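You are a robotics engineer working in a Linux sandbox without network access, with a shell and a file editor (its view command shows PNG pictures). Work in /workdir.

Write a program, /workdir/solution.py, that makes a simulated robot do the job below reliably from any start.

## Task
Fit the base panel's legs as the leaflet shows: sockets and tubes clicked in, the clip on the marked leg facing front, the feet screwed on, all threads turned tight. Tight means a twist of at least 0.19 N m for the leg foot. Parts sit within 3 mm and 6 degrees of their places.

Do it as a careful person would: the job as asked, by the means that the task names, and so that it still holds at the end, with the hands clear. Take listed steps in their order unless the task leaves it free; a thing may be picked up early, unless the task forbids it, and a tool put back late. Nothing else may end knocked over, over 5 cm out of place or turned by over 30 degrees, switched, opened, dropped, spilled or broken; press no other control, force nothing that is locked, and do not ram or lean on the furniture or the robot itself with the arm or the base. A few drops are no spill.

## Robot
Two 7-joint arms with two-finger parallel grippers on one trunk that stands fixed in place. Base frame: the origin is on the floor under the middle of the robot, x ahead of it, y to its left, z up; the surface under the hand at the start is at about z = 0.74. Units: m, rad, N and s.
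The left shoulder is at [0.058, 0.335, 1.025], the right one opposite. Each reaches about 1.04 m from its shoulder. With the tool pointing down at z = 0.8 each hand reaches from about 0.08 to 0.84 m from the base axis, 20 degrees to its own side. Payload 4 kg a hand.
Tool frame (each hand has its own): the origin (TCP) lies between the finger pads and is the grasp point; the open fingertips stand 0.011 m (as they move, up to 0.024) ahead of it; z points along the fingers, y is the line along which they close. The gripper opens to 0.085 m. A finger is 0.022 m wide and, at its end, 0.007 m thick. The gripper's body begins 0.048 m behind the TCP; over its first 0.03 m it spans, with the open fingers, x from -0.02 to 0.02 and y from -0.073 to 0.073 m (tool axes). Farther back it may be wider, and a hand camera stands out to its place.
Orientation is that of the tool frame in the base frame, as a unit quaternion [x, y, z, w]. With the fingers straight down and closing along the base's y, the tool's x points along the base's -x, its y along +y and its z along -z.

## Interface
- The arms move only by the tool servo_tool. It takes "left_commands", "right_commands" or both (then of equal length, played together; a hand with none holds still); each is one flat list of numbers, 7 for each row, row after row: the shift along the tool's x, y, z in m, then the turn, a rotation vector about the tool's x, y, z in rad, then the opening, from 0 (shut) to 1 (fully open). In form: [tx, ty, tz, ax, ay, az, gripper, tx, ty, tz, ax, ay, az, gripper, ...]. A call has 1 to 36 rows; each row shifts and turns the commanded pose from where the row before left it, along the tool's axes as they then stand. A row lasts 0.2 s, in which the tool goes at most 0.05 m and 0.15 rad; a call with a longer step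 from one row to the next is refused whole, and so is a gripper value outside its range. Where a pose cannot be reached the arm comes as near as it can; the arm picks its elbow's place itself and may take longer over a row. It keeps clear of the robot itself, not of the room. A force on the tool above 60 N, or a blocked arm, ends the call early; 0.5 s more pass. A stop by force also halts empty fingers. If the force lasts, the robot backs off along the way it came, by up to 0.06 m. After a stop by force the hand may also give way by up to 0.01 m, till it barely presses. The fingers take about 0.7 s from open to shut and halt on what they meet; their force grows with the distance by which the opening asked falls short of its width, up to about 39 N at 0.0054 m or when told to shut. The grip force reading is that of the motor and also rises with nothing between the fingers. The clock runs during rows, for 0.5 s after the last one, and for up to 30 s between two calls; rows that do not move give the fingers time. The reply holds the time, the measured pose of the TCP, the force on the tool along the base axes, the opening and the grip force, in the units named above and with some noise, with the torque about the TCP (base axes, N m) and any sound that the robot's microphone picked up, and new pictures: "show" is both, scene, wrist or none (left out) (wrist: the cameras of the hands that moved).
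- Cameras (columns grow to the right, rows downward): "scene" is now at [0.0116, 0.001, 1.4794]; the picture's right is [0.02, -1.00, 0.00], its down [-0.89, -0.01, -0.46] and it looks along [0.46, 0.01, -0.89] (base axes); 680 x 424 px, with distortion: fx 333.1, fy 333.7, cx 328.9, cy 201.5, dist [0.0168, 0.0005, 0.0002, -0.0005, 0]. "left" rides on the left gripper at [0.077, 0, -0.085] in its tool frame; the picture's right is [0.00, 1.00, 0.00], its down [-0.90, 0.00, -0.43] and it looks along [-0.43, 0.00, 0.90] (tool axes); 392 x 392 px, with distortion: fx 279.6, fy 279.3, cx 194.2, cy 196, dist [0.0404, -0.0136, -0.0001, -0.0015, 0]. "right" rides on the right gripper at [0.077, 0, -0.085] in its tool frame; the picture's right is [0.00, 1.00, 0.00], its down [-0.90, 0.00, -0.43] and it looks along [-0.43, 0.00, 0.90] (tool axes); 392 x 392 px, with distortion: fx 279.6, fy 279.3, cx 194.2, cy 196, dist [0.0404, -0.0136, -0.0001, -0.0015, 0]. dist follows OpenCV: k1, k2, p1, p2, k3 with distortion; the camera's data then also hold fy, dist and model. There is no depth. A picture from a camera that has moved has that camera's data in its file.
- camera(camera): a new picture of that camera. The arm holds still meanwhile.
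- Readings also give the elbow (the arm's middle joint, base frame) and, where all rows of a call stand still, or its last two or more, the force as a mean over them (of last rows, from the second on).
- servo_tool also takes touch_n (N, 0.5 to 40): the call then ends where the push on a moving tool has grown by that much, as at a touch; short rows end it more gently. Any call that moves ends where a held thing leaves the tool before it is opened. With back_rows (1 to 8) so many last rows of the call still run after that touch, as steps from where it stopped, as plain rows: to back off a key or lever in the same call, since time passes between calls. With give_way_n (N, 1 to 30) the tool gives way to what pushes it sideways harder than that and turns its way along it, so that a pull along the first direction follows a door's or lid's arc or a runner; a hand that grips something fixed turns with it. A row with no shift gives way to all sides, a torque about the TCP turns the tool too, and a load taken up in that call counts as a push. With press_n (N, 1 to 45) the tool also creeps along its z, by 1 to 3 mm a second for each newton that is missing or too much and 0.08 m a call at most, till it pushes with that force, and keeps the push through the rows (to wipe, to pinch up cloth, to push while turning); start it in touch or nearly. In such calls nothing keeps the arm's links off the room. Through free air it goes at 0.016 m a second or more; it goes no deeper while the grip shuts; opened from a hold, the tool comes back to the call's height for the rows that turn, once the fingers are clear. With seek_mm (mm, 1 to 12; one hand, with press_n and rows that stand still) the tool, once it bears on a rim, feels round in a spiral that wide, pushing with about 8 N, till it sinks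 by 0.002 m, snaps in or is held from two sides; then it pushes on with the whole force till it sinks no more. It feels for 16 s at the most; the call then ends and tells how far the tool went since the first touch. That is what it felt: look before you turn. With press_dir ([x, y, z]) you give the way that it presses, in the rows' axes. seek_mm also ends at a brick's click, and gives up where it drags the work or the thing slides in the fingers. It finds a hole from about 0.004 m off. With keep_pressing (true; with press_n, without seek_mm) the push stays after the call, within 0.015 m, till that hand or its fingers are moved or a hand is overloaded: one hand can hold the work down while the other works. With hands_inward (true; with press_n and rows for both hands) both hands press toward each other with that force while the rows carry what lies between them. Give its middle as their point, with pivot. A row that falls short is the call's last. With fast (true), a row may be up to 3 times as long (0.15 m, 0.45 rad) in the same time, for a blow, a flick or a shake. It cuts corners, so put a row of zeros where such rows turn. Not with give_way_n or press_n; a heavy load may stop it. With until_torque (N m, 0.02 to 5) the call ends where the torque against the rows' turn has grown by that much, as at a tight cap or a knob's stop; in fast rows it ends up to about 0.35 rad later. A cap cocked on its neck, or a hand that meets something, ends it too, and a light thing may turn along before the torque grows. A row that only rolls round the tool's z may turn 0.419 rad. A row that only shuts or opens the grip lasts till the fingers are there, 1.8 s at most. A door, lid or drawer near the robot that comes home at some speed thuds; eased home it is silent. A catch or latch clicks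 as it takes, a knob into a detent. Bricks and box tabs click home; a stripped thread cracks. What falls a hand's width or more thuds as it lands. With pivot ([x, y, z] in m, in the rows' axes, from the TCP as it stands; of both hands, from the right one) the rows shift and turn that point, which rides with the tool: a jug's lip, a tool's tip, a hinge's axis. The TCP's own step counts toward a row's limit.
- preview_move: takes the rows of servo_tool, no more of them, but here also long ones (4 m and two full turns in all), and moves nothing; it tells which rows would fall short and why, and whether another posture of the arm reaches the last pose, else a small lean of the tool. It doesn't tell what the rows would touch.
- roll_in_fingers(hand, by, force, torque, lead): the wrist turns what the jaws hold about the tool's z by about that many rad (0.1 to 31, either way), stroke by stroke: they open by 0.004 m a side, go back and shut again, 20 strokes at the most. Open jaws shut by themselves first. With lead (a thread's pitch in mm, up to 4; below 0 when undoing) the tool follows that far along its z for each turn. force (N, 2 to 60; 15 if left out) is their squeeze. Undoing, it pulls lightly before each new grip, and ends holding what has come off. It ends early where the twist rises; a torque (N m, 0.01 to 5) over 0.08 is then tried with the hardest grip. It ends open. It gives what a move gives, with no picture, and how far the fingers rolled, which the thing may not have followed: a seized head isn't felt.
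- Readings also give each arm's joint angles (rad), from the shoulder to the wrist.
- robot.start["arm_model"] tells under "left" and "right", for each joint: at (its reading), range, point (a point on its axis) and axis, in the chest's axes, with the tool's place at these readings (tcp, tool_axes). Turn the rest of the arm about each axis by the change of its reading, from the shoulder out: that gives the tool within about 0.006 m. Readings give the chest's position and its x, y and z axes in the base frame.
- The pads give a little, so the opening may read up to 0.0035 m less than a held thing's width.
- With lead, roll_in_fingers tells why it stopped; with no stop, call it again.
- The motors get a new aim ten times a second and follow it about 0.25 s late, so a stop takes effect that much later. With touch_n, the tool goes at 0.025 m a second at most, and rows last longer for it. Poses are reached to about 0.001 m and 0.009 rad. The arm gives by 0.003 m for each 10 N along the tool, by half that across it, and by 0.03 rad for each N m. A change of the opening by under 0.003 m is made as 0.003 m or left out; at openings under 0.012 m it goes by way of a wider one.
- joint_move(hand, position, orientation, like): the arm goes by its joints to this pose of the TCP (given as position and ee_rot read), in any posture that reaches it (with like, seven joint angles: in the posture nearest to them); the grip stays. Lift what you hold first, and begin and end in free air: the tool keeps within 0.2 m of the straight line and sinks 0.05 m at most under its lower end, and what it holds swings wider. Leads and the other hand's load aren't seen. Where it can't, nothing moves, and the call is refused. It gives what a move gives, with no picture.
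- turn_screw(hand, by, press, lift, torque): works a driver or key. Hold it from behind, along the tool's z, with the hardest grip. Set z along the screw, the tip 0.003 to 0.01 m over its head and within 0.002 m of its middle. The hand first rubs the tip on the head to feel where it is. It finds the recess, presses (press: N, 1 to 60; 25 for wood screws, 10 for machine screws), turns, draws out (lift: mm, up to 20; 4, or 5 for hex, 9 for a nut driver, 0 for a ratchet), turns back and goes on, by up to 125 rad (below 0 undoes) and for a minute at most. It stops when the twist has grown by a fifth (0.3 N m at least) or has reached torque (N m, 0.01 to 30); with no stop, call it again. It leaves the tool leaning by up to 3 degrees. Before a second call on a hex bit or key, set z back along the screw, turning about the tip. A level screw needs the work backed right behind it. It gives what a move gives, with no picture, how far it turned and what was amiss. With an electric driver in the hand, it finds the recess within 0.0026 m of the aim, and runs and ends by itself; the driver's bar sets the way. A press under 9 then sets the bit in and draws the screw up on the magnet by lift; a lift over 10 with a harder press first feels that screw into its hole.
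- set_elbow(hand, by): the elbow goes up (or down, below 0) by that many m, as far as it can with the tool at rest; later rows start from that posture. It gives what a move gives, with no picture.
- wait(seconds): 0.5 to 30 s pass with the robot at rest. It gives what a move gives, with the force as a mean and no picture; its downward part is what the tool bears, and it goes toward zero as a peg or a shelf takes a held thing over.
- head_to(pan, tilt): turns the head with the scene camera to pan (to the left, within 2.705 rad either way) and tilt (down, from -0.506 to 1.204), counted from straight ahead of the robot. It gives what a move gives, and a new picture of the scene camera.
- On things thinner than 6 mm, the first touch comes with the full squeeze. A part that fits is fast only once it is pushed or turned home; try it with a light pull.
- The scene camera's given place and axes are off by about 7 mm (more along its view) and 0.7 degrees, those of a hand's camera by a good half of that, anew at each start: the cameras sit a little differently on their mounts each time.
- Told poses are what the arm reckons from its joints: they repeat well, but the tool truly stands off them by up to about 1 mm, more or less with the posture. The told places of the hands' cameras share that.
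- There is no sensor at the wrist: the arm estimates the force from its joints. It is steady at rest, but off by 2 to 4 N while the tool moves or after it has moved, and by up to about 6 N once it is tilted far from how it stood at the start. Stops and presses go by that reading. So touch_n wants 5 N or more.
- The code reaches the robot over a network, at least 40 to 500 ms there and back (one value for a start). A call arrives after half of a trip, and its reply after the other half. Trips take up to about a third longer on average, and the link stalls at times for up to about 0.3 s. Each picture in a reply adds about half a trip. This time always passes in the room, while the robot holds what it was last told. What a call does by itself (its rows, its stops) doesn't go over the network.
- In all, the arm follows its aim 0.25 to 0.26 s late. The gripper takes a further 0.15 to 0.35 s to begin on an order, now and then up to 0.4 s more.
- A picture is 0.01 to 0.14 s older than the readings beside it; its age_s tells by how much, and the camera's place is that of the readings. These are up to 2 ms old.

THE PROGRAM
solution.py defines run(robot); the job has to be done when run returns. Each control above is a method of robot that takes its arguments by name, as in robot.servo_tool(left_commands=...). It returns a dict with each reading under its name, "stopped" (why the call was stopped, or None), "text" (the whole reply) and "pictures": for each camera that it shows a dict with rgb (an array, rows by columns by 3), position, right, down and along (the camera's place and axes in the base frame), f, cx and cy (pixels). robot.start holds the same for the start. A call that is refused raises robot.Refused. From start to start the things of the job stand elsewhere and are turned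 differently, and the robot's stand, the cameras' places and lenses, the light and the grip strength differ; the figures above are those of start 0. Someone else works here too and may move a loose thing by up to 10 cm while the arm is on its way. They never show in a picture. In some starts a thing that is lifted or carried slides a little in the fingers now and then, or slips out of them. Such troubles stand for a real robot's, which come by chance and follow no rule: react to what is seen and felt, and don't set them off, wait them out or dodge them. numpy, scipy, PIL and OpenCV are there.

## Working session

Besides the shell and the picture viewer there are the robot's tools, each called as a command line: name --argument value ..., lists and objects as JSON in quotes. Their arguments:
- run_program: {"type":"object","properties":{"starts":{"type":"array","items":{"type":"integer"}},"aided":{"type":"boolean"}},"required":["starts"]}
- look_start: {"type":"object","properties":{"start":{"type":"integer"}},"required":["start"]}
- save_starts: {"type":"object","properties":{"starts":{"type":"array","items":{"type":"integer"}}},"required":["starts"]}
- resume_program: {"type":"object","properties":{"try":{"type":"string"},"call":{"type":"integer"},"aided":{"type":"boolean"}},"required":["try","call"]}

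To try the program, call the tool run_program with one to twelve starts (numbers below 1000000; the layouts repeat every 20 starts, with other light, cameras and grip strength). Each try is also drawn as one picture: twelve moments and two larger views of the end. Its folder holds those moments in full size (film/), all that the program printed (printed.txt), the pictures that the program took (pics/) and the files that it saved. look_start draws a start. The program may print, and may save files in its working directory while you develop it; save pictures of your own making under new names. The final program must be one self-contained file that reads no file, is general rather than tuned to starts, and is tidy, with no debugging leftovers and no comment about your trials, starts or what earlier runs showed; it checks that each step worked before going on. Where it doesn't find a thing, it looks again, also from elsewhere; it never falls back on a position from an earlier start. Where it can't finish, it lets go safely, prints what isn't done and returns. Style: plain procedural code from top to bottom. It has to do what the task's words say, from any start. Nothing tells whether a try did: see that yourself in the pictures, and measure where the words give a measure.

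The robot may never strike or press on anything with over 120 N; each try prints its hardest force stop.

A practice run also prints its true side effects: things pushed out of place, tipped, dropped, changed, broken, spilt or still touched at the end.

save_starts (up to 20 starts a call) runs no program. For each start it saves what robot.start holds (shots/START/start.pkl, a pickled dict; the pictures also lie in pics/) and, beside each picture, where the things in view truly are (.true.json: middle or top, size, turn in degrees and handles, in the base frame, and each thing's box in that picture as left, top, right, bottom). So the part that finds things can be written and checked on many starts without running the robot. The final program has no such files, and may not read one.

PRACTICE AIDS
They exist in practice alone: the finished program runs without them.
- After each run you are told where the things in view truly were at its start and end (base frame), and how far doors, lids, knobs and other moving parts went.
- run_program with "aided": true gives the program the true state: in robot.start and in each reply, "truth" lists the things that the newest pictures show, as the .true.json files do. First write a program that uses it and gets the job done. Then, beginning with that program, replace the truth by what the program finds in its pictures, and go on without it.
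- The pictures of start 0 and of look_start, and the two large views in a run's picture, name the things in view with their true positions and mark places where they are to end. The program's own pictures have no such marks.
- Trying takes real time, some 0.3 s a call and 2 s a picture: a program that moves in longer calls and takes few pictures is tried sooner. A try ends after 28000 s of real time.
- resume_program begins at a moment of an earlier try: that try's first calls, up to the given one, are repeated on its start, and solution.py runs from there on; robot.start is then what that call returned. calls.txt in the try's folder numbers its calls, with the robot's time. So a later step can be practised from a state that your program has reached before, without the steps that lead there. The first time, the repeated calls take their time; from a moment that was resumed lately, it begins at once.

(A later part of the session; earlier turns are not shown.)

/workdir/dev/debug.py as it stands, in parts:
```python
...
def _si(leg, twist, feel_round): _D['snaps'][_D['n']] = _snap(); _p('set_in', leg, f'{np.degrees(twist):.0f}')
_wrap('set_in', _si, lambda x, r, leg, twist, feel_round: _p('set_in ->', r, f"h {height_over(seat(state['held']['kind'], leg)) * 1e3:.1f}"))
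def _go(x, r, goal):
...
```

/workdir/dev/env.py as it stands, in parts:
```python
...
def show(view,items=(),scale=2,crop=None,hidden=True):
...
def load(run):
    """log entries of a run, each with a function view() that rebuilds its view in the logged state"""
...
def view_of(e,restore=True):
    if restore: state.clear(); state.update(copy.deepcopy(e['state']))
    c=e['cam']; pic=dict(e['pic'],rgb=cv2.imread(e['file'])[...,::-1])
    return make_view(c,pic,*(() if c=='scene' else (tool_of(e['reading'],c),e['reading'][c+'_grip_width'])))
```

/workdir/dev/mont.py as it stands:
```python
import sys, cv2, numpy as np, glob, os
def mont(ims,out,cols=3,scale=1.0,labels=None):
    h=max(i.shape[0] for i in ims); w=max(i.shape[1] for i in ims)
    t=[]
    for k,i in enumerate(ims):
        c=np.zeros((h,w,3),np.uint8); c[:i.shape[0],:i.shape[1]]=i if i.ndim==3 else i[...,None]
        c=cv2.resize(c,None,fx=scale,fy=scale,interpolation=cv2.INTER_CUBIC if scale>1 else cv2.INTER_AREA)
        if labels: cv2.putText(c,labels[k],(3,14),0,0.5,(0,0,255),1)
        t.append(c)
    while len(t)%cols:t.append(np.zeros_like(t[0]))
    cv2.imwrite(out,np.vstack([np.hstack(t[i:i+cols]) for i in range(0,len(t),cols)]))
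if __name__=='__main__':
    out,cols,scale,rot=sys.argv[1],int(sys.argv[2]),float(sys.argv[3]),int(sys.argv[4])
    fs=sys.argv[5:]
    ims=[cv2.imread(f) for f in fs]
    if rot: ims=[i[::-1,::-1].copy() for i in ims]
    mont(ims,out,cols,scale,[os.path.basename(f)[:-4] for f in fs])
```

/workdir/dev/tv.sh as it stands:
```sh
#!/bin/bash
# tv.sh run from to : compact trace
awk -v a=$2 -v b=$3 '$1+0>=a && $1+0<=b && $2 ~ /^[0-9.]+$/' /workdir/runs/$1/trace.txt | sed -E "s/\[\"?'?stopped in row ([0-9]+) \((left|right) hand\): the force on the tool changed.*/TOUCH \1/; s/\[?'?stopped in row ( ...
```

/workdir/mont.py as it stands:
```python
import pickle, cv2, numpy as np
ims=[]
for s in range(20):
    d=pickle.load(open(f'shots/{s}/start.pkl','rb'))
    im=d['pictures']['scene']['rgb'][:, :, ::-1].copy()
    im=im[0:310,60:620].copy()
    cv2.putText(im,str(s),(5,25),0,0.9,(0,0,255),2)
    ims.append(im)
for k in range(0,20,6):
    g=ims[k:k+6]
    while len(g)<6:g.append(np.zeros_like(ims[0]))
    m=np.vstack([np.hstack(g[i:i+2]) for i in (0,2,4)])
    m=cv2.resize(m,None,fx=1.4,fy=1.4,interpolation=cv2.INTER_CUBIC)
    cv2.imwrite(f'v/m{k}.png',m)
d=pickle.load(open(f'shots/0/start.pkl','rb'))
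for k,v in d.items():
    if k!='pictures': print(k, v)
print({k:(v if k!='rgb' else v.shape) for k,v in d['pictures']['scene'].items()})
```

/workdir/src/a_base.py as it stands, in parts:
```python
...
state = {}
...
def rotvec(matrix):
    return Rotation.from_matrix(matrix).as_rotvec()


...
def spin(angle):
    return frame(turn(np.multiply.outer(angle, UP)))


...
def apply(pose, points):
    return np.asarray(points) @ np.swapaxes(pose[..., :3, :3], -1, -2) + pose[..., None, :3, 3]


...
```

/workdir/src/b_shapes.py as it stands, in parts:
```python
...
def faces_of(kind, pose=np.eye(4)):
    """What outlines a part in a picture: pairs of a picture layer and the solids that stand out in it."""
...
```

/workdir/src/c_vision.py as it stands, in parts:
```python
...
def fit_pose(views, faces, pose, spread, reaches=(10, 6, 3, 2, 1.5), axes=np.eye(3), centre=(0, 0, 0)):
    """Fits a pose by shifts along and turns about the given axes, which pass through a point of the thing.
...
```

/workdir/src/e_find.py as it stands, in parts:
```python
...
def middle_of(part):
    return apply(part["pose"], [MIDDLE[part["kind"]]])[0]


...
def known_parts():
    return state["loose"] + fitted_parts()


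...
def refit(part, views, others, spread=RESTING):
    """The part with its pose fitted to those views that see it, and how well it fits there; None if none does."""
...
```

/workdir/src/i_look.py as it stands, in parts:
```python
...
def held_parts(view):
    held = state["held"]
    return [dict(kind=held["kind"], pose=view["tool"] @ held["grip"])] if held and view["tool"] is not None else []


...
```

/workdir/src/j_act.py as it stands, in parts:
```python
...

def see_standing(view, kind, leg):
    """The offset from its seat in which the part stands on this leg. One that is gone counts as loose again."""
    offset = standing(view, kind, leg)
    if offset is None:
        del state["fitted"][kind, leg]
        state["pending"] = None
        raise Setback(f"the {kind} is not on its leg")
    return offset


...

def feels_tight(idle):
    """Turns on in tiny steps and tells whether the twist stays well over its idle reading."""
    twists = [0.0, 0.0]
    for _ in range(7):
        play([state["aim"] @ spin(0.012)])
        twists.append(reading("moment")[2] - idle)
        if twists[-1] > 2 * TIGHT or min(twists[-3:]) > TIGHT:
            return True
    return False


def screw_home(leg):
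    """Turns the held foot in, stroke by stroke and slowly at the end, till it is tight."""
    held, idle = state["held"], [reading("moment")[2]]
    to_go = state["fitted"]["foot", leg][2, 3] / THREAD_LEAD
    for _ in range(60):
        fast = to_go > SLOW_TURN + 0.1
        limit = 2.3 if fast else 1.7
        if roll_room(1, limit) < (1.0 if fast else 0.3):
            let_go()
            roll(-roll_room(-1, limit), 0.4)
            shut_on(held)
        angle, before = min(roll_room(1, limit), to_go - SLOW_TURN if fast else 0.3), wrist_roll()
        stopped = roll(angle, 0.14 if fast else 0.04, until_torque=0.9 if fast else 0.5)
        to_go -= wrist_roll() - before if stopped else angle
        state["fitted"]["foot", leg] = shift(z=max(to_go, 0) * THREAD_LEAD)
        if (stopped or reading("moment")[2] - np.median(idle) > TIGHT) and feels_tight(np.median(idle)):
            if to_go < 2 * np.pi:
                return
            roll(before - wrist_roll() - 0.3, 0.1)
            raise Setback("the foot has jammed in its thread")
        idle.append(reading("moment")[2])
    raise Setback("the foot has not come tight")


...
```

```bash
cd /workdir; for s in 0 1 2 3; do echo "--- $s"; grep -E "standing|!!|feels_tight|set_in ->" runs/015_start$s/trace.txt | sed -E 's/ +/ /g' | awk '{ $2=""; print }' | sed -E 's/standing //; s/set_in -> //; s/feels_tight/FT/; s/true z/T/' | cut -c1-110 | paste -sd'|' | cut -c1-2600; done
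```

```text
--- 0
50  True h 2.1|55  socket 0 left z 1.1 yaw 0.0 T 0.767 yaw 0.0|74  False h 28.5|83  False h 30.4|92  False h 30.1|101  False h 30.6|106  True h 1.5|112  socket 1 left z 1.4 yaw 0.0 T 0.767 yaw 0.0|128  True h 1.6|133  socket 3 left z 1.4 yaw 0.0 T 0.767 yaw -180.0|149  True h 1.5|154  socket 2 left z 0.9 yaw 0.0 T 0.767 yaw -180.0|186  True h 2.4|188  grip_standing|190  tube 1 left z 2.2 yaw 0.0 T 0.814 yaw -54.0|200  tube 1 left z 1.1 yaw 0.0 T 0.813 yaw -54.0|233  True h 3.2|235  grip_standing|237  tube 0 left z 2.6 yaw 0.0 T 0.814 yaw 143.0|247  tube 0 left z 1.4 yaw 0.0 T 0.813 yaw 143.0|263  True h 4.0|268  tube 3 left z 1.4 yaw 0.0 T 0.813 yaw -172.0|300  True h 4.0|305  tube 2 left z 1.5 yaw 0.0 T 0.813 yaw -176.0|321  True h 15.9|325  clip 2 left z -0.2 yaw -0.2 T 0.797 yaw 0.0|342  True h 16.9|375  screw_home/FT {} p [ 0.4848 -0.0531 0.8901] F [-1.2 -0.2 -1.1] M [-0.3 -0.83 0.3 ] w 0.0574 j7 -0.785 []|376  screw_home/FT {} p [ 0.4847 -0.0531 0.8901] F [ 0. 0.5 -2.1] M [-0.27 -0.58 0.25] w 0.0574 j7 -0.771 []|377  screw_home/FT {} p [ 0.4846 -0.0531 0.8901] F [ 0.6 -1.4 -0.7] M [ 0.02 -0.31 0.23] w 0.0574 j7 -0.763 []|377  FT True idle -0.15 M 0.23 {('foot', 1): np.float64(0.2)}|380  foot 1 left z 0.6 yaw 0.0 T 0.865 yaw -156.0|396  True h 17.3|430  screw_home/FT {} p [0.4621 0.2151 0.8905] F [-2. 0. -0.4] M [-0.07 -0.18 -0.01] w 0.0574 j7 -1.328 []|431  screw_home/FT {} p [0.4622 0.2151 0.8905] F [-2. -0.3 -0.3] M [-0.09 -0.18 0.29] w 0.0574 j7 -1.328 []|432  screw_home/FT {} p [0.4622 0.2151 0.8905] F [-1.9 -0.8 -0.3] M [-0.08 -0.19 0.65] w 0.0574 j7 -1.326 []|432  off screw_home/FT 1 [-0. 0. 0.] [ 0.001 -0.001 -0.027] q0 [ 1.117 1.117 1.728 1.868 -1.087 1.574 -1.328] |432  FT True idle -0.10 M 0.65 {('foot', 0): np.float64(0.1)}|435  foot 0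 left z 0.6 yaw 0.0 T 0.865 yaw -160.0|452  True h 19.0|454  grip_standing|456  foot 2 left z 16.5 yaw 0.0 T 0.881 yaw -62.0|499  screw_home/FT {} p [0.2829 0.2008 0.8894] F [-2.2 -0.7 -2.3] M [ 0.29 -0.3 0.21] w 0.0574 j7 -0.18 []|500  screw_home/FT {} p [0.2829 0.2008 0.8894] F [-2.4 -1.4 -2.2] M [ 0.29 -0.31 0.8 ] w 0.0574 j7 -0.178 []|500  off screw_home/FT 1 [-0. 0. 0.] [ 0.001 -0.002 -0.021] q0 [ 1.674 0.714 1.775 2.342 -0.785 1.122 -0.18 ] |500  FT True idle -0.08 M 0.80 {}|503  foot 2 left z 0.8 yaw 0.0 T 0.865 yaw -76.0|520  True h 16.8|522  grip_standing|524  foot 3 left z 16.7 yaw 0.0 T 0.881 yaw 158.0|563  screw_home/FT {} p [ 0.3049 -0.0685 0.8889] F [-3.4 0.6 -2.5] M [-0.15 -0.57 0.02] w 0.0574 j7 -0.339 []|564  screw_home/FT {} p [ 0.3048 -0.0685 0.8889] F [-3.5 0.4 -2.5] M [-0.12 -0.57 0.31] 
--- 1
50  True h 1.8|55  socket 1 left z 0.9 yaw 0.0 T 0.767 yaw 0.0|71  True h 1.6|76  socket 0 left z 0.4 yaw 0.0 T 0.767 yaw 0.0|92  True h 1.7|97  socket 3 left z 1.0 yaw 0.0 T 0.767 yaw 0.0|113  True h 2.1|119  socket 2 left z 1.3 yaw 0.0 T 0.767 yaw 0.0|139  True h 5.2|141  grip_standing|143  tube 1 right z 1.6 yaw 0.0 T 0.814 yaw 30.0|154  tube 1 right z 0.6 yaw 0.0 T 0.813 yaw 30.0|170  True h 3.2|176  tube 2 right z 0.5 yaw 0.0 T 0.813 yaw 119.0|195  True h 4.8|200  tube 0 left z 1.1 yaw 0.0 T 0.813 yaw -117.0|234  True h 1.1|236  grip_standing|238  tube 3 left z 2.2 yaw 0.0 T 0.814 yaw -33.0|248  tube 3 left z 0.9 yaw 0.0 T 0.813 yaw -33.0|265  True h 16.4|269  clip 2 left z -0.6 yaw 5.0 T 0.797 yaw 4.0|269  !! make_fast the clip is not home|273  grip_standing|276  clip 2 left z -0.9 yaw 4.2 T 0.797 yaw 4.0|285  clip 2 left z -0.4 yaw -0.1 T 0.797 yaw 0.0|301  True h 16.8|303  grip_standing|305  foot 1 left z 16.4 yaw 0.0 T 0.881 yaw -125.0|344  screw_home/FT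 {} p [ 0.5629 -0.0572 0.889 ] F [ 1.6 0.1 -0.5] M [0.01 0.16 0.18] w 0.0575 j7 -0.97 []|345  screw_home/FT {} p [ 0.5629 -0.0571 0.889 ] F [ 1.5 -0.3 -0.7] M [-0.01 0.19 0.49] w 0.0575 j7 -0.967 []|346  screw_home/FT {} p [ 0.5629 -0.0571 0.889 ] F [ 1.6 -0.9 -0.6] M [0. 0.21 0.86] w 0.0575 j7 -0.967 []|346  off screw_home/FT 1 [ 0. -0. -0.] [-0. -0. -0.023] q0 [ 1.031 1.065 1.075 0.963 -0.88 1.503 -0.967] q [ 1|346  FT True idle 0.07 M 0.86 {('foot', 1): np.float64(0.0)}|349  foot 1 left z 0.3 yaw 0.0 T 0.865 yaw -125.0|366  True h 16.3|368  grip_standing|370  foot 0 left z 16.2 yaw 0.0 T 0.881 yaw 108.0|409  screw_home/FT {} p [0.5443 0.2119 0.8892] F [ 0.8 -0.4 -0.8] M [-0.04 0.09 0.31] w 0.0575 j7 -0.787 []|410  screw_home/FT {} p [0.5443 0.2119 0.8892] F [ 0.9 -1.1 -0.8] M [-0.04 0.08 0.9 ] w 0.0575 j7 -0.787 []|410  FT True idle 0.09 M 0.90 {('foot', 0): np.float64(0.0)}|413  foot 0 left z 0.4 yaw 0.0 T 0.865 yaw 108.0|432  True h 17.0|463  screw_home/FT {} p [0.3648 0.1986 0.8885] F [-2.1 -0.6 -0.8] M [ 0.13 -0.29 0. ] w 0.0575 j7 -0.553 []|464  screw_home/FT {} p [0.3647 0.1987 0.8885] F [-0.8 -0.6 -0.6] M [ 0.15 -0.16 0.27] w 0.0575 j7 -0.557 []|465  screw_home/FT {} p [0.3647 0.1987 0.8885] F [-0.4 -0.7 -0.8] M [ 0.16 -0.18 0.64] w 0.0575 j7 -0.559 []|465  off screw_home/FT 1 [-0. 0. -0.] [-0. 0.002 -0.025] q0 [ 0.716 0.991 -0.843 1.044 0.691 1.367 -0.557] q [|466  screw_home/FT {} p [0.3647 0.1987 0.8885] F [ 0.1 -0.6 -0.7] M [ 0.14 -0.16 0.96] w 0.0575 j7 -0.559 []|466  FT True idle 0.01 M 0.96 {('foot', 2): np.float64(0.0)}|469  foot 2 right z -0.0 yaw 0.0 T 0.865 yaw 135.0|479  !! 
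--- 2
46  !! play the socket has slipped out of the fingers|46  !! go the socket has slipped out of the fingers|46  !! hover the socket has slipped out of the fingers|46  !! set_in the socket has slipped out of the fingers|46  !! fit_next the socket has slipped out of the fingers|68  True h 1.4|73  socket 1 left z 1.0 yaw 0.0 T 0.767 yaw 0.0|89  True h 1.3|94  socket 0 left z 0.4 yaw 0.0 T 0.767 yaw -180.0|110  True h 0.6|116  socket 3 left z -0.4 yaw 0.0 T 0.767 yaw -180.0|134  True h 1.5|140  socket 2 left z 0.1 yaw 0.0 T 0.767 yaw 0.0|157  True h 2.2|159  grip_standing|161  tube 1 left z 0.9 yaw 0.0 T 0.814 yaw -45.0|171  tube 1 left z -0.2 yaw 0.0 T 0.813 yaw -45.0|203  True h 3.4|208  tube 0 left z 0.2 yaw 0.0 T 0.813 yaw -147.0|224  True h 4.3|229  tube 2 left z -0.1 yaw 0.0 T 0.813 yaw -48.0|232  !! locate the tube is not where it was|232  !! take the tube is not where it was|232  !! fit_next the tube is not where it was|236  tube 3 scene None T 0.813 yaw -45.0|269  True h 3.4|274  tube 3 left z 0.1 yaw 0.0 T 0.813 yaw -138.0|292  True h 16.2|296  clip 2 left z 0.0 yaw -7.5 T 0.797 yaw -8.0|296  !! make_fast the clip is not home|300  grip_standing|303  clip 2 left z -0.5 yaw -7.4 T 0.797 yaw -8.0|312  clip 2 left z -0.1 yaw 0.6 T 0.797 yaw 0.0|328  True h 16.6|362  screw_home/FT {} p [0.523 0.1663 0.8887] F [ 1.2 0.9 -0.1] M [-0.17 0.16 0.09] w 0.0575 j7 -0.805 []|363  screw_home/FT {} p [0.523 0.1664 0.8887] F [ 1. 0.4 -0.2] M [-0.15 0.15 0.38] w 0.0575 j7 -0.801 []|364  screw_home/FT {} p [0.523 0.1665 0.8887] F [ 1.1 -0.3 -0.1] M [-0.13 0.17 0.77] w 0.0575 j7 -0.801 []|364  off screw_home/FT 1 [ 0.1 -0. 0. ] [ 0. 0. -0.025] q0 [ 1.054 1.045 1.494 1.609 -1.042 1.492 -0.801] q [ |364  FT True idle -0.06 M 0.77 {('foot', 0): np.float64(0.0)}|367  foot 0 left z -0.1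 yaw 0.0 T 0.865 yaw -9.0|386  True h 17.2|419  screw_home/FT {} p [ 0.5073 -0.1027 0.8891] F [-0.8 1. -0.4] M [ 0.03 -0.03 0.55] w 0.0575 j7 -0.791 []|420  screw_home/FT {} p [ 0.5072 -0.1028 0.8891] F [-1.1 1.7 -0.9] M [-0.01 -0.07 0.63] w 0.0575 j7 -0.799 []|421  screw_home/FT {} p [ 0.5072 -0.1027 0.8891] F [-1.4 0.1 -0.8] M [ 0.01 -0.09 1.03] w 0.0575 j7 -0.801 []|421  FT True idle 0.17 M 1.03 {('foot', 1): np.float64(0.0)}|424  foot 1 right z 0.2 yaw 0.0 T 0.865 yaw -158.0|440  True h 17.1|442  grip_standing|444  foot 2 right z 16.4 yaw 0.0 T 0.881 yaw 118.0|481  screw_home/FT {} p [0.3446 0.1783 0.8883] F [-1.6 -1.9 0.7] M [ 0.22 -0.06 0.28] w 0.0575 j7 -0.314 []|482  screw_home/FT {} p [0.3446 0.1784 0.8883] F [-0.5 -3.9 2.1] M [0.16 0.12 0.5 ] w 0.0575 j7 -0.319 []|483  screw_home/FT 
--- 3
50  True h 1.8|56  socket 3 left z 1.0 yaw 0.0 T 0.767 yaw -180.0|74  True h 2.1|80  socket 1 left z 1.7 yaw 0.0 T 0.767 yaw 0.0|97  True h 1.7|102  socket 0 left z 0.8 yaw 0.0 T 0.767 yaw -180.0|118  True h 1.6|123  socket 2 left z 1.4 yaw 0.0 T 0.767 yaw -1.0|142  True h 1.6|144  grip_standing|146  tube 1 right z 1.9 yaw 0.0 T 0.814 yaw -4.0|156  tube 1 right z 0.8 yaw 0.0 T 0.813 yaw -4.0|173  True h 2.3|178  tube 0 right z 0.2 yaw 0.0 T 0.813 yaw -121.0|194  True h 3.4|199  tube 2 right z 0.1 yaw 0.0 T 0.813 yaw 138.0|216  True h 1.9|221  tube 3 right z 0.8 yaw 0.0 T 0.813 yaw 79.0|243  True h 45.6|247  clip 2 left z -0.2 yaw -2.7 T 0.797 yaw -3.0|263  True h 16.7|265  grip_standing|267  foot 0 left z 16.4 yaw 0.0 T 0.881 yaw 114.0|303  screw_home/FT {} p [0.4505 0.0528 0.8887] F [1.3 0.1 1.9] M [-0.1 -0.27 0.05] w 0.0576 j7 1.131 []|304  screw_home/FT {} p [0.4505 0.0528 0.8887] F [1.6 0.2 2.2] M [-0.15 -0.22 0.2 ] w 0.0576 j7 1.138 []|305  screw_home/FT {} p [0.4505 0.0528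 0.8887] F [1.7 0.4 2. ] M [-0.16 -0.17 0.29] w 0.0576 j7 1.145 []|306  screw_home/FT {} p [0.4506 0.0528 0.8887] F [1.5 0. 1.8] M [-0.14 -0.18 0.65] w 0.0576 j7 1.147 []|306  off screw_home/FT 1 [ 0. -0.1 -0. ] [-0.001 0.003 -0.022] q0 [ 1.244 0.764 1.08 1.66 -0.728 1.171 1.145] |307  screw_home/FT {} p [0.4507 0.0528 0.8887] F [ 1.5 -0.3 1.8] M [-0.14 -0.16 0.92] w 0.0576 j7 1.147 []|307  FT True idle 0.01 M 0.92 {('foot', 0): np.float64(0.0)}|310  foot 0 left z 0.8 yaw 0.0 T 0.865 yaw 114.0|329  True h 16.3|363  screw_home/FT {} p [ 0.4578 -0.217 0.8883] F [-0.9 0.8 2.5] M [-0.1 0.01 0.54] w 0.0573 j7 -0.565 []|364  screw_home/FT {} p [ 0.4577 -0.217 0.8883] F [-0.9 0. 3.1] M [-0.06 -0.07 0.81] w 0.0573 j7 -0.569 []|365  screw_home/FT {} p [ 0.4577 -0.217 0.8883] F [-0.7 -0.3 2.8] M [-0.06 -0.06 1.16] w 0.0573 j7 -0.571 []|365  off screw_home/FT 1 [0. 0. 0.] [-0. 0.002 -0.024] q0 [-0.478 0.866 -1.312 1.819 0.894 1.223 -0.569] q [-0|365  FT True idle 0.34 M 1.16 {('foot', 1): np.float64(0.0)}|368  foot 1 right z -0.8 yaw 0.0 T 0.865 yaw 144.0|384  True h 16.5|415  screw_home/FT {} p [0.2711 0.0483 0.8895] F [0.1 0. 0.9] M [-0.02 -0.11 0.51] w 0.0576 j7 -1.347 []|416  screw_home/FT {} p [0.2711 0.0484 0.8895] F [0.2 0.2 1. ] M [-0.13 -0.12 0.79] w 0.0576 j7 -1.349 []|417  screw_home/FT {} p [0.2711 0.0484 0.8895] F [ 0.8 -0.1 1.2] M [-0.1 -0.11 1.22] w 0.0576 j7 -1.349 []|417  off screw_home/FT 1 [-0. -0. 0.] [ 0. -0. -0.024] q0 [ 0.386 0.768 -1.121 1.765 0.768 1.124 -1.349] q [ 0|417  FT True idle 0.34 M 1.22 {('foot', 2): np.float64(0.0)}|420  foot 2 right z -0.7 yaw 0.0 T 0.86
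```

```bash
cd /workdir; sed -i 's/cut -c1-${4:-230}/sed -E "s#screw_home\/##; s#until_torque#ut#" | cut -c1-${4:-230}/' dev/tv.sh; dev/tv.sh 015_start0 363 379 150; echo; dev/tv.sh 015_start0 60 107 170 | grep -v "off \|panel d\|hover\|set_in [0-9]"
```

```text
 363 779.6 roll {ut: 0.9} p [0.4849 -0.0543 0.8905] F [0.4 -1.4 -0.9] M [-0.54 -0.34 -0.17] w 0.0574 j7 0.176
 364 781.8 roll {ut: 0.5} p [0.4847 -0.0543 0.8903] F [2.4 -0.6 0.3] M [-0.52 -0.09 -0.14] w 0.0574 j7 0.438
 365 784.0 roll {ut: 0.5} p [0.4846 -0.0544 0.8901] F [1.2 -1.9 -0.2] M [-0.2 -0.05 0.03] w 0.0574 j7 0.714
 366 786.2 roll {ut: 0.5} p [0.4843 -0.0544 0.8899] F [-1.3 -1.1 -0.7] M [-0.61 -0.48 -0.17] w 0.0574 j7 0.967
 367 788.5 roll {ut: 0.5} p [0.4841 -0.0541 0.8897] F [-0.1 -2.5 0.3] M [-0.33 -0.43 -0.08] w 0.0574 j7 1.243
 368 790.7 roll {ut: 0.5} p [0.484 -0.0539 0.8895] F [-1.2 -2. 0.7] M [-0.17 -0.23 -0.04] w 0.0574 j7 1.515
 369 791.9 let_go/set_grip p [0.4839 -0.0531 0.8907] F [-3.1 1.4 -0.7] M [-0.29 -0.25 -0.11] w 0.073 j7 1.515
 370 795.7 roll p [0.4842 -0.0533 0.8897] F [-1.9 -0.2 -2.3] M [-0.02 -0.15 -0.1] w 0.073 j7 -1.639
 371 797.6 shut_on/set_grip p [0.4842 -0.0528 0.8906] F [-1.1 -0.2 -3.2] M [-0.03 -0.1 -0.13] w 0.0574 j7 -1.637
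 372 799.8 roll {ut: 0.5} p [0.4845 -0.0529 0.8904] F [-2.7 1.6 -1.1] M [-0.37 -0.49 -0.28] w 0.0574 j7 -1.358
 373 802.0 roll {ut: 0.5} p [0.4846 -0.0529 0.8902] F [0.3 -0.5 -1.3] M [-0.11 -0.36 -0.15] w 0.0574 j7 -1.072
 374 804.2 roll {ut: 0.5} p [0.4848 -0.0531 0.8901] F [-0.7 0.5 -1.] M [-0.39 -0.78 0.29] w 0.0574 j7 -0.794
 375 805.0 feels_tight p [0.4848 -0.0531 0.8901] F [-1.2 -0.2 -1.1] M [-0.3 -0.83 0.3] w 0.0574 j7 -0.785
 376 805.8 feels_tight p [0.4847 -0.0531 0.8901] F [0. 0.5 -2.1] M [-0.27 -0.58 0.25] w 0.0574 j7 -0.771
 377 806.6 feels_tight p [0.4846 -0.0531 0.8901] F [0.6 -1.4 -0.7] M [0.02 -0.31 0.23] w 0.0574 j7 -0.763
 377 806.6 feels_tight True idle -0.15 M 0.23 {(foot, 1): np.float64(0.2)}

 63 132.0 close_on/slide {touch_n: 8} p [0.3426 0.3565 0.7816] F [-1.4 -0.1 1.2] M [-0.03 -0.24 0.12] w 0.0562 j7 1.105
 64 133.8 grip slant 0 lean 0 w 0.0422 f 38.7 [0.1137 -0.1131 0.0408]
 66 136.0 see_grip d [-0.6 0.2 0.9] [-0. 0.2 0.] err [-0.1 0.3 -0.3] tilt 0.2/0 yaw -0.1
 68 140.5 see_grip d [-0.3 -0.2 -0.5] [0. -0. 0.] err [-0.4 0.5 -0.8] tilt 0.4/0 yaw -0.3
 68 140.5 seat 1 [0.1 -0.] [0.4826 -0.0563 0.7581]
 71 145.8 set_in/slide {touch_n: 7} p [0.4835 -0.0578 0.7963] F [-2.6 0.7 0.3] M [-0.08 -0.35 0.03] w 0.0414 j7 0.344 TOUCH 5
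 72 147.6 set_in/press {press_n: 12} p [0.4835 -0.0579 0.7962] F [-5.4 3.7 11.8] M [0.06 -0.28 0.16] w 0.0414 j7 0.34
 73 147.6 see_grip d [-0.8 0.2 0.5] [-0.1 0.3 0.3] err [-1.9 -0.1 0.2] tilt 0.3/0 yaw 4.3
 74 149.2 set_in -> False h 28.5
 76 151.6 see_grip d [1. -0.3 -0.8] [0. -0.1 4.5] err [-0.3 0.4 -0.6] tilt 0.1/0 yaw -0.4
 76 151.6 seat 1 [0.2 -0.2] [0.483 -0.0567 0.7581]
 79 156.9 set_in/slide {touch_n: 7} p [0.4835 -0.0578 0.796] F [-0.5 -0.5 0.5] M [0. -0.25 -0.07] w 0.0414 j7 0.278 TOUCH 5
 80 158.7 set_in/press {press_n: 12} p [0.4835 -0.0578 0.7959] F [-3.2 2.8 12.1] M [0.08 -0.14 -0.02] w 0.0414 j7 0.278
 81 158.7 see_grip d [0.1 0. -0.5] [-0. -0.4 3.9] err [0.2 -0.3 -0.8] tilt 0.5/1 yaw 0.4
 82 168.7 set_in/press {press_n: 12, seek_mm: 3} p [0.4897 -0.0499 0.7968] F [-5.2 2.1 8.] M [-0.29 -0.4 -0.01] w 0.0414 j7 0.297 [the left tool went since the first touc
 83 170.1 set_in -> False h 30.4
 85 174.6 see_grip d [-0.5 0.1 0.1] [0. -0.1 -0.2] err [-0.5 0.4 -0.5] tilt 0.6/0 yaw -89.6
 85 174.6 seat 1 [0.2 0.1] [0.4827 -0.0549 0.7581]
 88 179.8 set_in/slide {touch_n: 7} p [0.484 -0.0548 0.7968] F [-3. 1. 1.5] M [-0.13 -0.48 -0.1] w 0.0414 j7 -1.096 TOUCH 5
 89 181.6 set_in/press {press_n: 12} p [0.4846 -0.0552 0.7968] F [-2.6 4.4 12.] M [-0.25 -0.15 -0.22] w 0.0414 j7 -1.1
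 90 181.6 see_grip d [0.1 0.1 0.] [-0. -0. 0.1] err [-0.3 0.8 -0.6] tilt 0.5/0 yaw -89.6
 91 198.6 set_in/press {press_n: 12, seek_mm: 3} p [0.4837 -0.0588 0.7967] F [1.8 0.1 5.8] M [-0.17 0.02 -0.15] w 0.0414 j7 -1.068 [the left tool went since the first tou
 92 200.0 set_in -> False h 30.1
 94 202.5 see_grip d [-0. -0.1 -0.3] [0. -0. 0.] err [-0.2 -0. -1.] tilt 0.1/0 yaw -89.9
 94 202.5 seat 1 [0.3 -0.] [0.4828 -0.055 0.7581]
 97 207.8 set_in/slide {touch_n: 7} p [0.4843 -0.055 0.7968] F [-1.7 0.9 -0.6] M [-0.19 -0.3 -0.13] w 0.0414 j7 -1.082 TOUCH 5
 98 209.6 set_in/press {press_n: 12} p [0.4848 -0.0559 0.7965] F [-4.4 3. 14.2] M [-0.09 -0.21 -0.18] w 0.0414 j7 -1.084
 99 209.6 see_grip d [0.1 0. -0.2] [0. -0.2 0.1] err [-0.8 0.1 -0.8] tilt 0.2/0 yaw -89.9
 100 226.6 set_in/press {press_n: 12, seek_mm: 3} p [0.4838 -0.0596 0.7965] F [1.4 2.5 4.1] M [-0.3 -0.01 -0.08] w 0.041 j7 -1.061 [the left tool went since the first tou
 101 228.1 set_in -> False h 30.6
 103 232.5 see_grip d [0.2 -0.2 0.4] [0. 0. 0.2] err [0.1 -0.1 -0.4] tilt 0.1/0 yaw 0.0
 103 232.5 seat 1 [0.3 -0.3] [0.4827 -0.0551 0.7581]
 106 238.5 set_in/slide {touch_n: 7} p [0.483 -0.0556 0.7877] F [-3.3 0.1 0.8] M [-0.16 -0.46 -0.09] w 0.041 j7 0.264 TOUCH 8
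 106 238.5 set_in -> True h 1.5
 106 238.5 make_fast
 106 238.5 click_home
 107 241.1 click_home/press {press_n: 30} p [0.4835 -0.0557 0.7874] F [-11.2 8.6 30.8] M [0.06 -0.19 -0.09] w 0.041 j7 0.264
```

```bash
cd /workdir; cat > dev/t_torque.py <<'EOF'
import sys,re,glob
for f in sorted(glob.glob(f'/workdir/runs/{sys.argv[1]}*/trace.txt')):
    cur=[]
    for l in open(f):
        m=re.search(r"screw_home/(\w+) (\{.*?\}).* M \[([^\]]*)\].*j7 (\S+)",l)
        if m:
            mz=float(m.group(3).split()[2]); t=m.group(1)
            if t=='roll' and '0.5' in m.group(2): cur.append(f"{mz:.2f}"+('S' if 'stopped' in l else ''))
            if t=='roll' and '0.9' in m.group(2) and 'stopped' in l: cur.append('FASTSTOP')
            if t=='feels_tight': cur.append(f"({mz:.2f})")
        if ' feels_tight ' in l and 'idle' in l:
            cur.append(' '.join(l.split()[3:6]))
            if 'True' in l: print(f.split('/')[-2][4:], ' '.join(cur).replace('0.','.')); cur=[]
EOF
python dev/t_torque.py 015; dev/tv.sh 015_start1 469 492 170 | grep -v "off \|panel d\|hover\|set_in [0-9]" | head -20;  dev/tv.sh 015_start3 236 248 170 | grep -v "off \|panel d\|hover\|set_in [0-9]"
```

```text
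start0 -.14 .03 -.17 -.08 -.04 -.28 -.15 .29 (.30) (.25) (.23) True idle -.15
start0 -.23 -.18 -.15 -.16 .08 -.11 .04 .09 -.14S (-.01) (.29) (.65) True idle -.10
start0 -.11 -.12 -.04 .06 -.03 .05 -.18 -.08 .07 .06S (.21) (.80) True idle -.08
start0 -.14 -.04 .08 .07 -.16 -.16 -.05 -.03 -.11S (.02) (.31) (.91) True idle -.04
start1 .05 .03 -.08 .05 .19 .10 .07 .35 .10S (.18) (.49) (.86) True idle .07
start1 .20 .02 .12 -.07 .18 .19 -.03 .25 .16S (.31) (.90) True idle .09
start1 .01 .04 -.06 .02 -.08 .06 .07 .19 -.14S (.00) (.27) (.64) (.96) True idle .01
start1 -.09 -.02 -.05 -.06 .01 -.08 -.10 .13 -.10S (.11) (.32) (.46) (1.01) True idle -.05
start2 -.11 .00 -.09 -.06 .02 -.08 -.06 .16 -.08S (.09) (.38) (.77) True idle -.06
start2 .08 .19 .12 .17 .16 .15 .21 .48 .20S (.55) (.63) (1.03) True idle .17
start2 .30 .27 .38 .19 .15 .19 .21 .41 .10S (.28) (.50) (.73) (.96) True idle .23
start2 -.03 .06 .06 .04 .06 -.17 -.01 .18 -.02S (.16) (.46) (.78) True idle -.01
start3 .01 -.04 .00 -.05 .00 .08 -.03 .19 -.24S (.05) (.20) (.29) (.65) (.92) True idle .01
start3 .35 .38 .18 .40 .24 .27 .15 .58 .32S (.54) (.81) (1.16) True idle .34
start3 .32 .31 .32 .41 .42 .38 .34 .49 .33S (.51) (.79) (1.22) True idle .34
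start3 .39 .43 .45 .38 .33 .58 .31 .64 .19S (.36) (.71) (1.08) (1.35) True idle .39
 469 1098.5 standing foot 2 right z -0.0 yaw 0.0 true z 0.865 yaw 135.0
 469 1098.5 ===== foot loose f cpu 48
 469 1098.5 take right [0.4568 -0.3546 0.7695] tilt 0 leg 3 cost 0.0
 471 1105.2 locate 1 merit 0.93 err [-0.3 0.2 0.2] tilt 0.2/0 n 1
 473 1109.8 locate 2 merit 0.92 err [0. 0.1 0.3] tilt 0.8/0 n 1
 477 1116.7 close_on/slide {touch_n: 8} p [0.4568 -0.3549 0.7882] F [-0.6 -1.3 0.5] M [0.19 -0.12 -0.08] w 0.0725 j7 -1.016
 479 1120.1 !! close_on the fingers have missed the foot
 479 1120.1 !! take the fingers have missed the foot
 479 1120.1 !! fit_next the fingers have missed the foot
 479 1120.1 back_off
 480 1121.6 survey
 483 1130.9 standing foot 3 scene None true z 0.865 yaw -125.0
 483 1130.9 ===== foot loose f cpu 51
 483 1130.9 take right [0.3961 -0.421 0.7699] tilt 0 leg 3 cost 0.6
 486 1138.0 locate 1 merit 0.93 err [-0.3 -0.1 0.6] tilt 0.1/0 n 1
 488 1141.5 locate 2 merit 0.96 err [-0.2 -0.2 0.6] tilt 0.8/0 n 1
 492 1148.5 close_on/slide {touch_n: 8} p [0.396 -0.4208 0.7883] F [0.2 -0.8 1.4] M [0.19 -0.07 0.03] w 0.0725 j7 0.379
 237 491.2 see_grip d [-0.8 -0.9 0.6] [0.3 -0.4 -0.4] err [-0.7 -0.8 0.5] tilt 0.6/0 yaw -0.2
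 237 491.2 seat 2 [-0.1 0.1] [0.2709 0.0437 0.7865]
 240 495.7 set_in/slide {touch_n: 7} p [0.2616 0.0423 0.8846] F [-0.6 1. 1.2] M [0. -0.11 0.12] w 0.0603 j7 0.101 TOUCH 5
 241 497.5 set_in/press {press_n: 12} p [0.2616 0.0418 0.8739] F [-3.1 1.3 2.2] M [-0.02 -0.02 0.01] w 0.0603 j7 0.08
 242 497.5 see_grip d [0.2 0.1 -0.2] [-0.1 0.2 -0.1] err [0. -0.4 0.] tilt 0.1/0 yaw -0.2
 243 499.9 set_in/slide {touch_n: 7} p [0.2614 0.0419 0.856] F [-1.2 0.7 1.4] M [-0.04 -0.18 0.11] w 0.0603 j7 0.042 TOUCH 8
 243 499.9 set_in -> True h 45.6
 243 499.9 make_fast
 244 500.9 make_fast/slide {touch_n: 7} p [0.2614 0.0419 0.856] F [-1.3 0.5 1.2] M [-0.04 -0.2 0.1] w 0.0603 j7 0.042
 247 503.6 standing clip 2 left z -0.2 yaw -2.7 true z 0.797 yaw -3.0
 247 503.6 ===== foot loose ffff cpu 35
 247 503.6 take left [0.383 -0.3264 0.7707] tilt 0 leg 0 cost 0.5
```

```bash
cd /workdir; grep -n "no foot" runs/015_start2/trace.txt | head -2; N=$(grep "no foot" runs/015_start2/trace.txt | head -1 | awk '{print $1}'); grep -E "=====|take|survey" runs/015_start2/trace.txt | tail -12 | cut -c1-120; cat > dev/t_see.py <<'EOF'
from env import *
# t_see.py RUN n1 n2 ...: pictures with the believed outlines
L={e['n']:e for e in load(sys.argv[1])}; ims=[]
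for n in sys.argv[2:]:
    e=L[min(L,key=lambda k:abs(k-int(n)))]; v=view_of(e)
    items=[(faces_of(p['kind'],p['pose']),p['pose']) for p in known_parts()+held_parts(v)]
    im=show(v,items,scale=1.5 if e['cam']!='scene' else 1.4,hidden=False); cv2.putText(im,str(e['n']),(5,20),0,.7,(0,255,255),2); ims.append(im)
h=max(i.shape[0] for i in ims); cv2.imwrite('/workdir/v/see.png',np.hstack([np.pad(i,((0,h-i.shape[0]),(0,4),(0,0))) for i in ims]))
EOF
cd dev; OPENBLAS_NUM_THREADS=1 python t_see.py 015_start0 68 73 81
```

```text
423: 487 1265.0 !! fit_next no foot is in sight and in reach
 274  681.7 take left [0.5555 0.4503 0.7509] tilt 1 leg 2 cost 0.2
 297  730.2 survey
 312  759.0 ===== foot loose ffff cpu 59
 312  759.0 take left [ 0.2614 -0.2219  0.7737] tilt 0 leg 0 cost 0.0
 367  916.3 ===== foot loose ff cpu 63
 367  916.3 take right [ 0.4962 -0.381   0.7691] tilt 0 leg 1 cost 0.6
 424 1088.8 ===== foot loose f cpu 65
 424 1088.8 take right [ 0.2982 -0.4282  0.7701] tilt 0 leg 2 cost 0.0
 487 1265.0 ===== foot loose  cpu 68
 488 1267.5 survey
 491 1277.1 ===== foot loose f cpu 69
 491 1277.1 take left [ 0.347  -0.2233  0.7726] tilt 0 leg 3 cost 0.6
```

View /workdir/v/see.png

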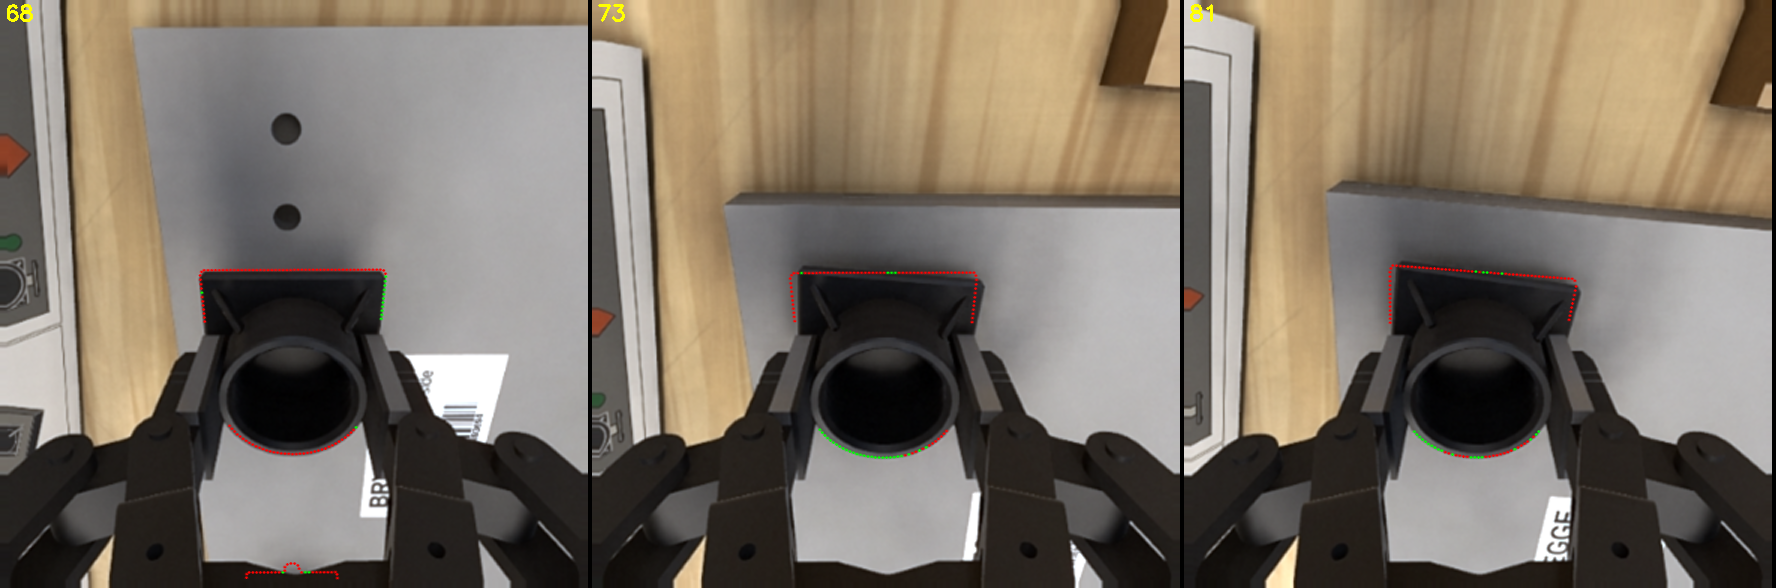

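```bash
cd /workdir/dev; cat > t_dbg.py <<'EOF'
from env import *
L={e['n']:e for e in load('015_start0')}
for n in (73,81,76):
    view=view_of(L[n]); held, tool = state["held"], view["tool"]
    kind, pose = held["kind"], tool @ held["grip"]
    pads = apply(inv(held["grip"]), [(0, 0, 0.008)])[0]
    for loose, reaches in ((1, (6, 4, 3, 2, 1.5)), (1,(10,8,6,4,3,2,1.5)), (6, (20, 14, 10, 6, 3, 2, 1.5))):
      for t0 in (0,.1,-.1):
        p,sh,c=fit_pose([view], faces_of(kind, pose), pose@spin(t0), np.array([0.001, 0.0003, 0.001, 0.005, 0.015, .05]) * (loose, 1, loose, 1, loose, 1),reaches, tool[:3, :3], pads)
        g=inv(tool)@p; print(n,loose,len(reaches),t0,((g-held['grip'])[:3,3]*1e3).round(1),np.degrees(rotvec((g@inv(held['grip']))[:3,:3])).round(1),round(sh,2),round(c))
L=[e for e in load('015_start2') if 296<e['n']<330]
for e in L: print(e['n'],e['cam'],e['stack'][-3:],[(middle_of(p).round(3).tolist(),round(p['merit'],2),p['views']) for p in e['state']['loose']])
EOF
OPENBLAS_NUM_THREADS=1 python t_dbg.py | sed 's/np.float64//g'
```

```text
73 1 5 0 [-0.8  0.2  0.5] [-0.1  0.3  0.3] 0.49 55
73 1 5 0.1 [ 0.   0.2 -0.3] [-0.1  0.1 -4.8] 0.43 48
73 1 5 -0.1 [ 0.6  0.2 -0.8] [-0. -0.  5.] 0.93 105
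73 1 7 0 [ 0.6  0.2 -0.8] [-0.1 -0.   4.9] 0.93 105
73 1 7 0.1 [ 0.   0.2 -0.3] [-0.1  0.1 -4.8] 0.43 48
73 1 7 -0.1 [ 0.6  0.2 -0.8] [-0. -0.  5.] 0.93 105
73 6 7 0 [ 1.9  0.3 -2. ] [-0.1  0.5  2.9] 0.53 62
73 6 7 0.1 [ 1.9  0.2 -2.1] [-0.  -1.6 -4.8] 0.42 48
73 6 7 -0.1 [ 0.6  0.2 -0.8] [-0.  -0.1  5. ] 0.93 105
81 1 5 0 [ 0.1  0.  -0.5] [-0.  -0.4  3.9] 0.96 106
81 1 5 0.1 [-0.3  0.  -0.1] [-0.1  0.  -3.8] 0.49 54
81 1 5 -0.1 [ 0.1  0.  -0.5] [ 0.  -0.4  3.9] 0.95 105
81 1 7 0 [ 0.1  0.  -0.5] [-0.  -0.4  3.9] 0.96 106
81 1 7 0.1 [-0.3  0.  -0.1] [-0.1  0.  -3.8] 0.49 54
81 1 7 -0.1 [ 0.1  0.  -0.5] [ 0.  -0.4  3.9] 0.95 105
81 6 7 0 [ 0.1  0.1 -0.5] [-0.1 -0.6  3.8] 0.7 80
81 6 7 0.1 [ 0.3  0.1 -0.7] [-0.1 -0.1 -4.3] 0.46 52
81 6 7 -0.1 [ 0.1  0.  -0.5] [ 0.  -0.6  3.9] 0.96 106
76 1 5 0 [ 1.  -0.3 -0.8] [ 0.  -0.1  4.5] 0.98 108
76 1 5 0.1 [ 1.  -0.2 -0.8] [-0.1 -0.1  4.5] 0.97 108
76 1 5 -0.1 [ 1.  -0.3 -0.8] [ 0.1 -0.   4.6] 0.98 108
76 1 7 0 [ 1.  -0.3 -0.8] [ 0.  -0.1  4.5] 0.98 108
76 1 7 0.1 [ 1.  -0.2 -0.8] [-0.1 -0.1  4.5] 0.98 108
76 1 7 -0.1 [ 1.  -0.3 -0.8] [ 0.1 -0.   4.6] 0.98 108
76 6 7 0 [ 1.  -0.3 -0.8] [ 0.  -0.1  4.5] 0.98 109
76 6 7 0.1 [ 1.  -0.2 -0.8] [-0.1 -0.2  4.5] 0.98 109
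76 6 7 -0.1 [ 1.  -0.3 -0.8] [ 0.1 -0.1  4.6] 0.98 108
300 scene ['survey', 'look_over_table'] [([0.299, -0.429, 0.769], (0.94), 0), ([0.497, -0.381, 0.769], (0.93), 0), ([0.261, -0.222, 0.774], (0.87), 0), ([0.348, -0.223, 0.773], (0.84), 0)]
303 left ['make_fast', 'grip_standing', 'look'] [([0.299, -0.429, 0.769], (0.96), 1), ([0.496, -0.381, 0.769], (0.95), 1), ([0.261, -0.222, 0.774], (0.89), 1), ([0.347, -0.223, 0.773], (0.81), 1)]
312 left ['make_fast', 'look'] [([0.299, -0.429, 0.769], (0.96), 1), ([0.496, -0.381, 0.769], (0.95), 1), ([0.261, -0.222, 0.774], (0.89), 1), ([0.347, -0.223, 0.773], (0.81), 1)]
314 left ['take', 'look_at', 'look'] [([0.299, -0.429, 0.769], (0.96), 1), ([0.496, -0.381, 0.769], (0.95), 1), ([0.261, -0.222, 0.774], (0.89), 1), ([0.347, -0.223, 0.773], (0.81), 1)]
316 left ['fit_next', 'take', 'look'] [([0.263, -0.222, 0.773], (0.96), 1), ([0.299, -0.429, 0.769], (0.96), 0), ([0.496, -0.381, 0.769], (0.95), 0)]
323 left ['fit_next', 'take', 'look'] [([0.299, -0.429, 0.769], (0.96), 0), ([0.496, -0.381, 0.769], (0.95), 0)]
325 left ['place', 'set_in', 'look'] [([0.299, -0.429, 0.769], (0.96), 0), ([0.496, -0.381, 0.769], (0.95), 0)]
```

```bash
cd /workdir/dev; cat > t_dbg.py <<'EOF'
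from env import *
L={e['n']:e for e in load('015_start2')}
v=view_of(L[314]); part=state['loose'][3]
r=refit(part,[v],[o for o in known_parts() if o is not part]); print(r['merit'],middle_of(r))
cv2.imwrite('/workdir/v/see.png',np.hstack([show(v,[(faces_of('foot'),p['pose']) for p in state['loose']],1.5),show(v,[(faces_of('foot'),r['pose'])],1.5)]))
EOF
OPENBLAS_NUM_THREADS=1 python t_dbg.py
```

```text
0.0 [ 0.3475 -0.2233  0.7741]
```

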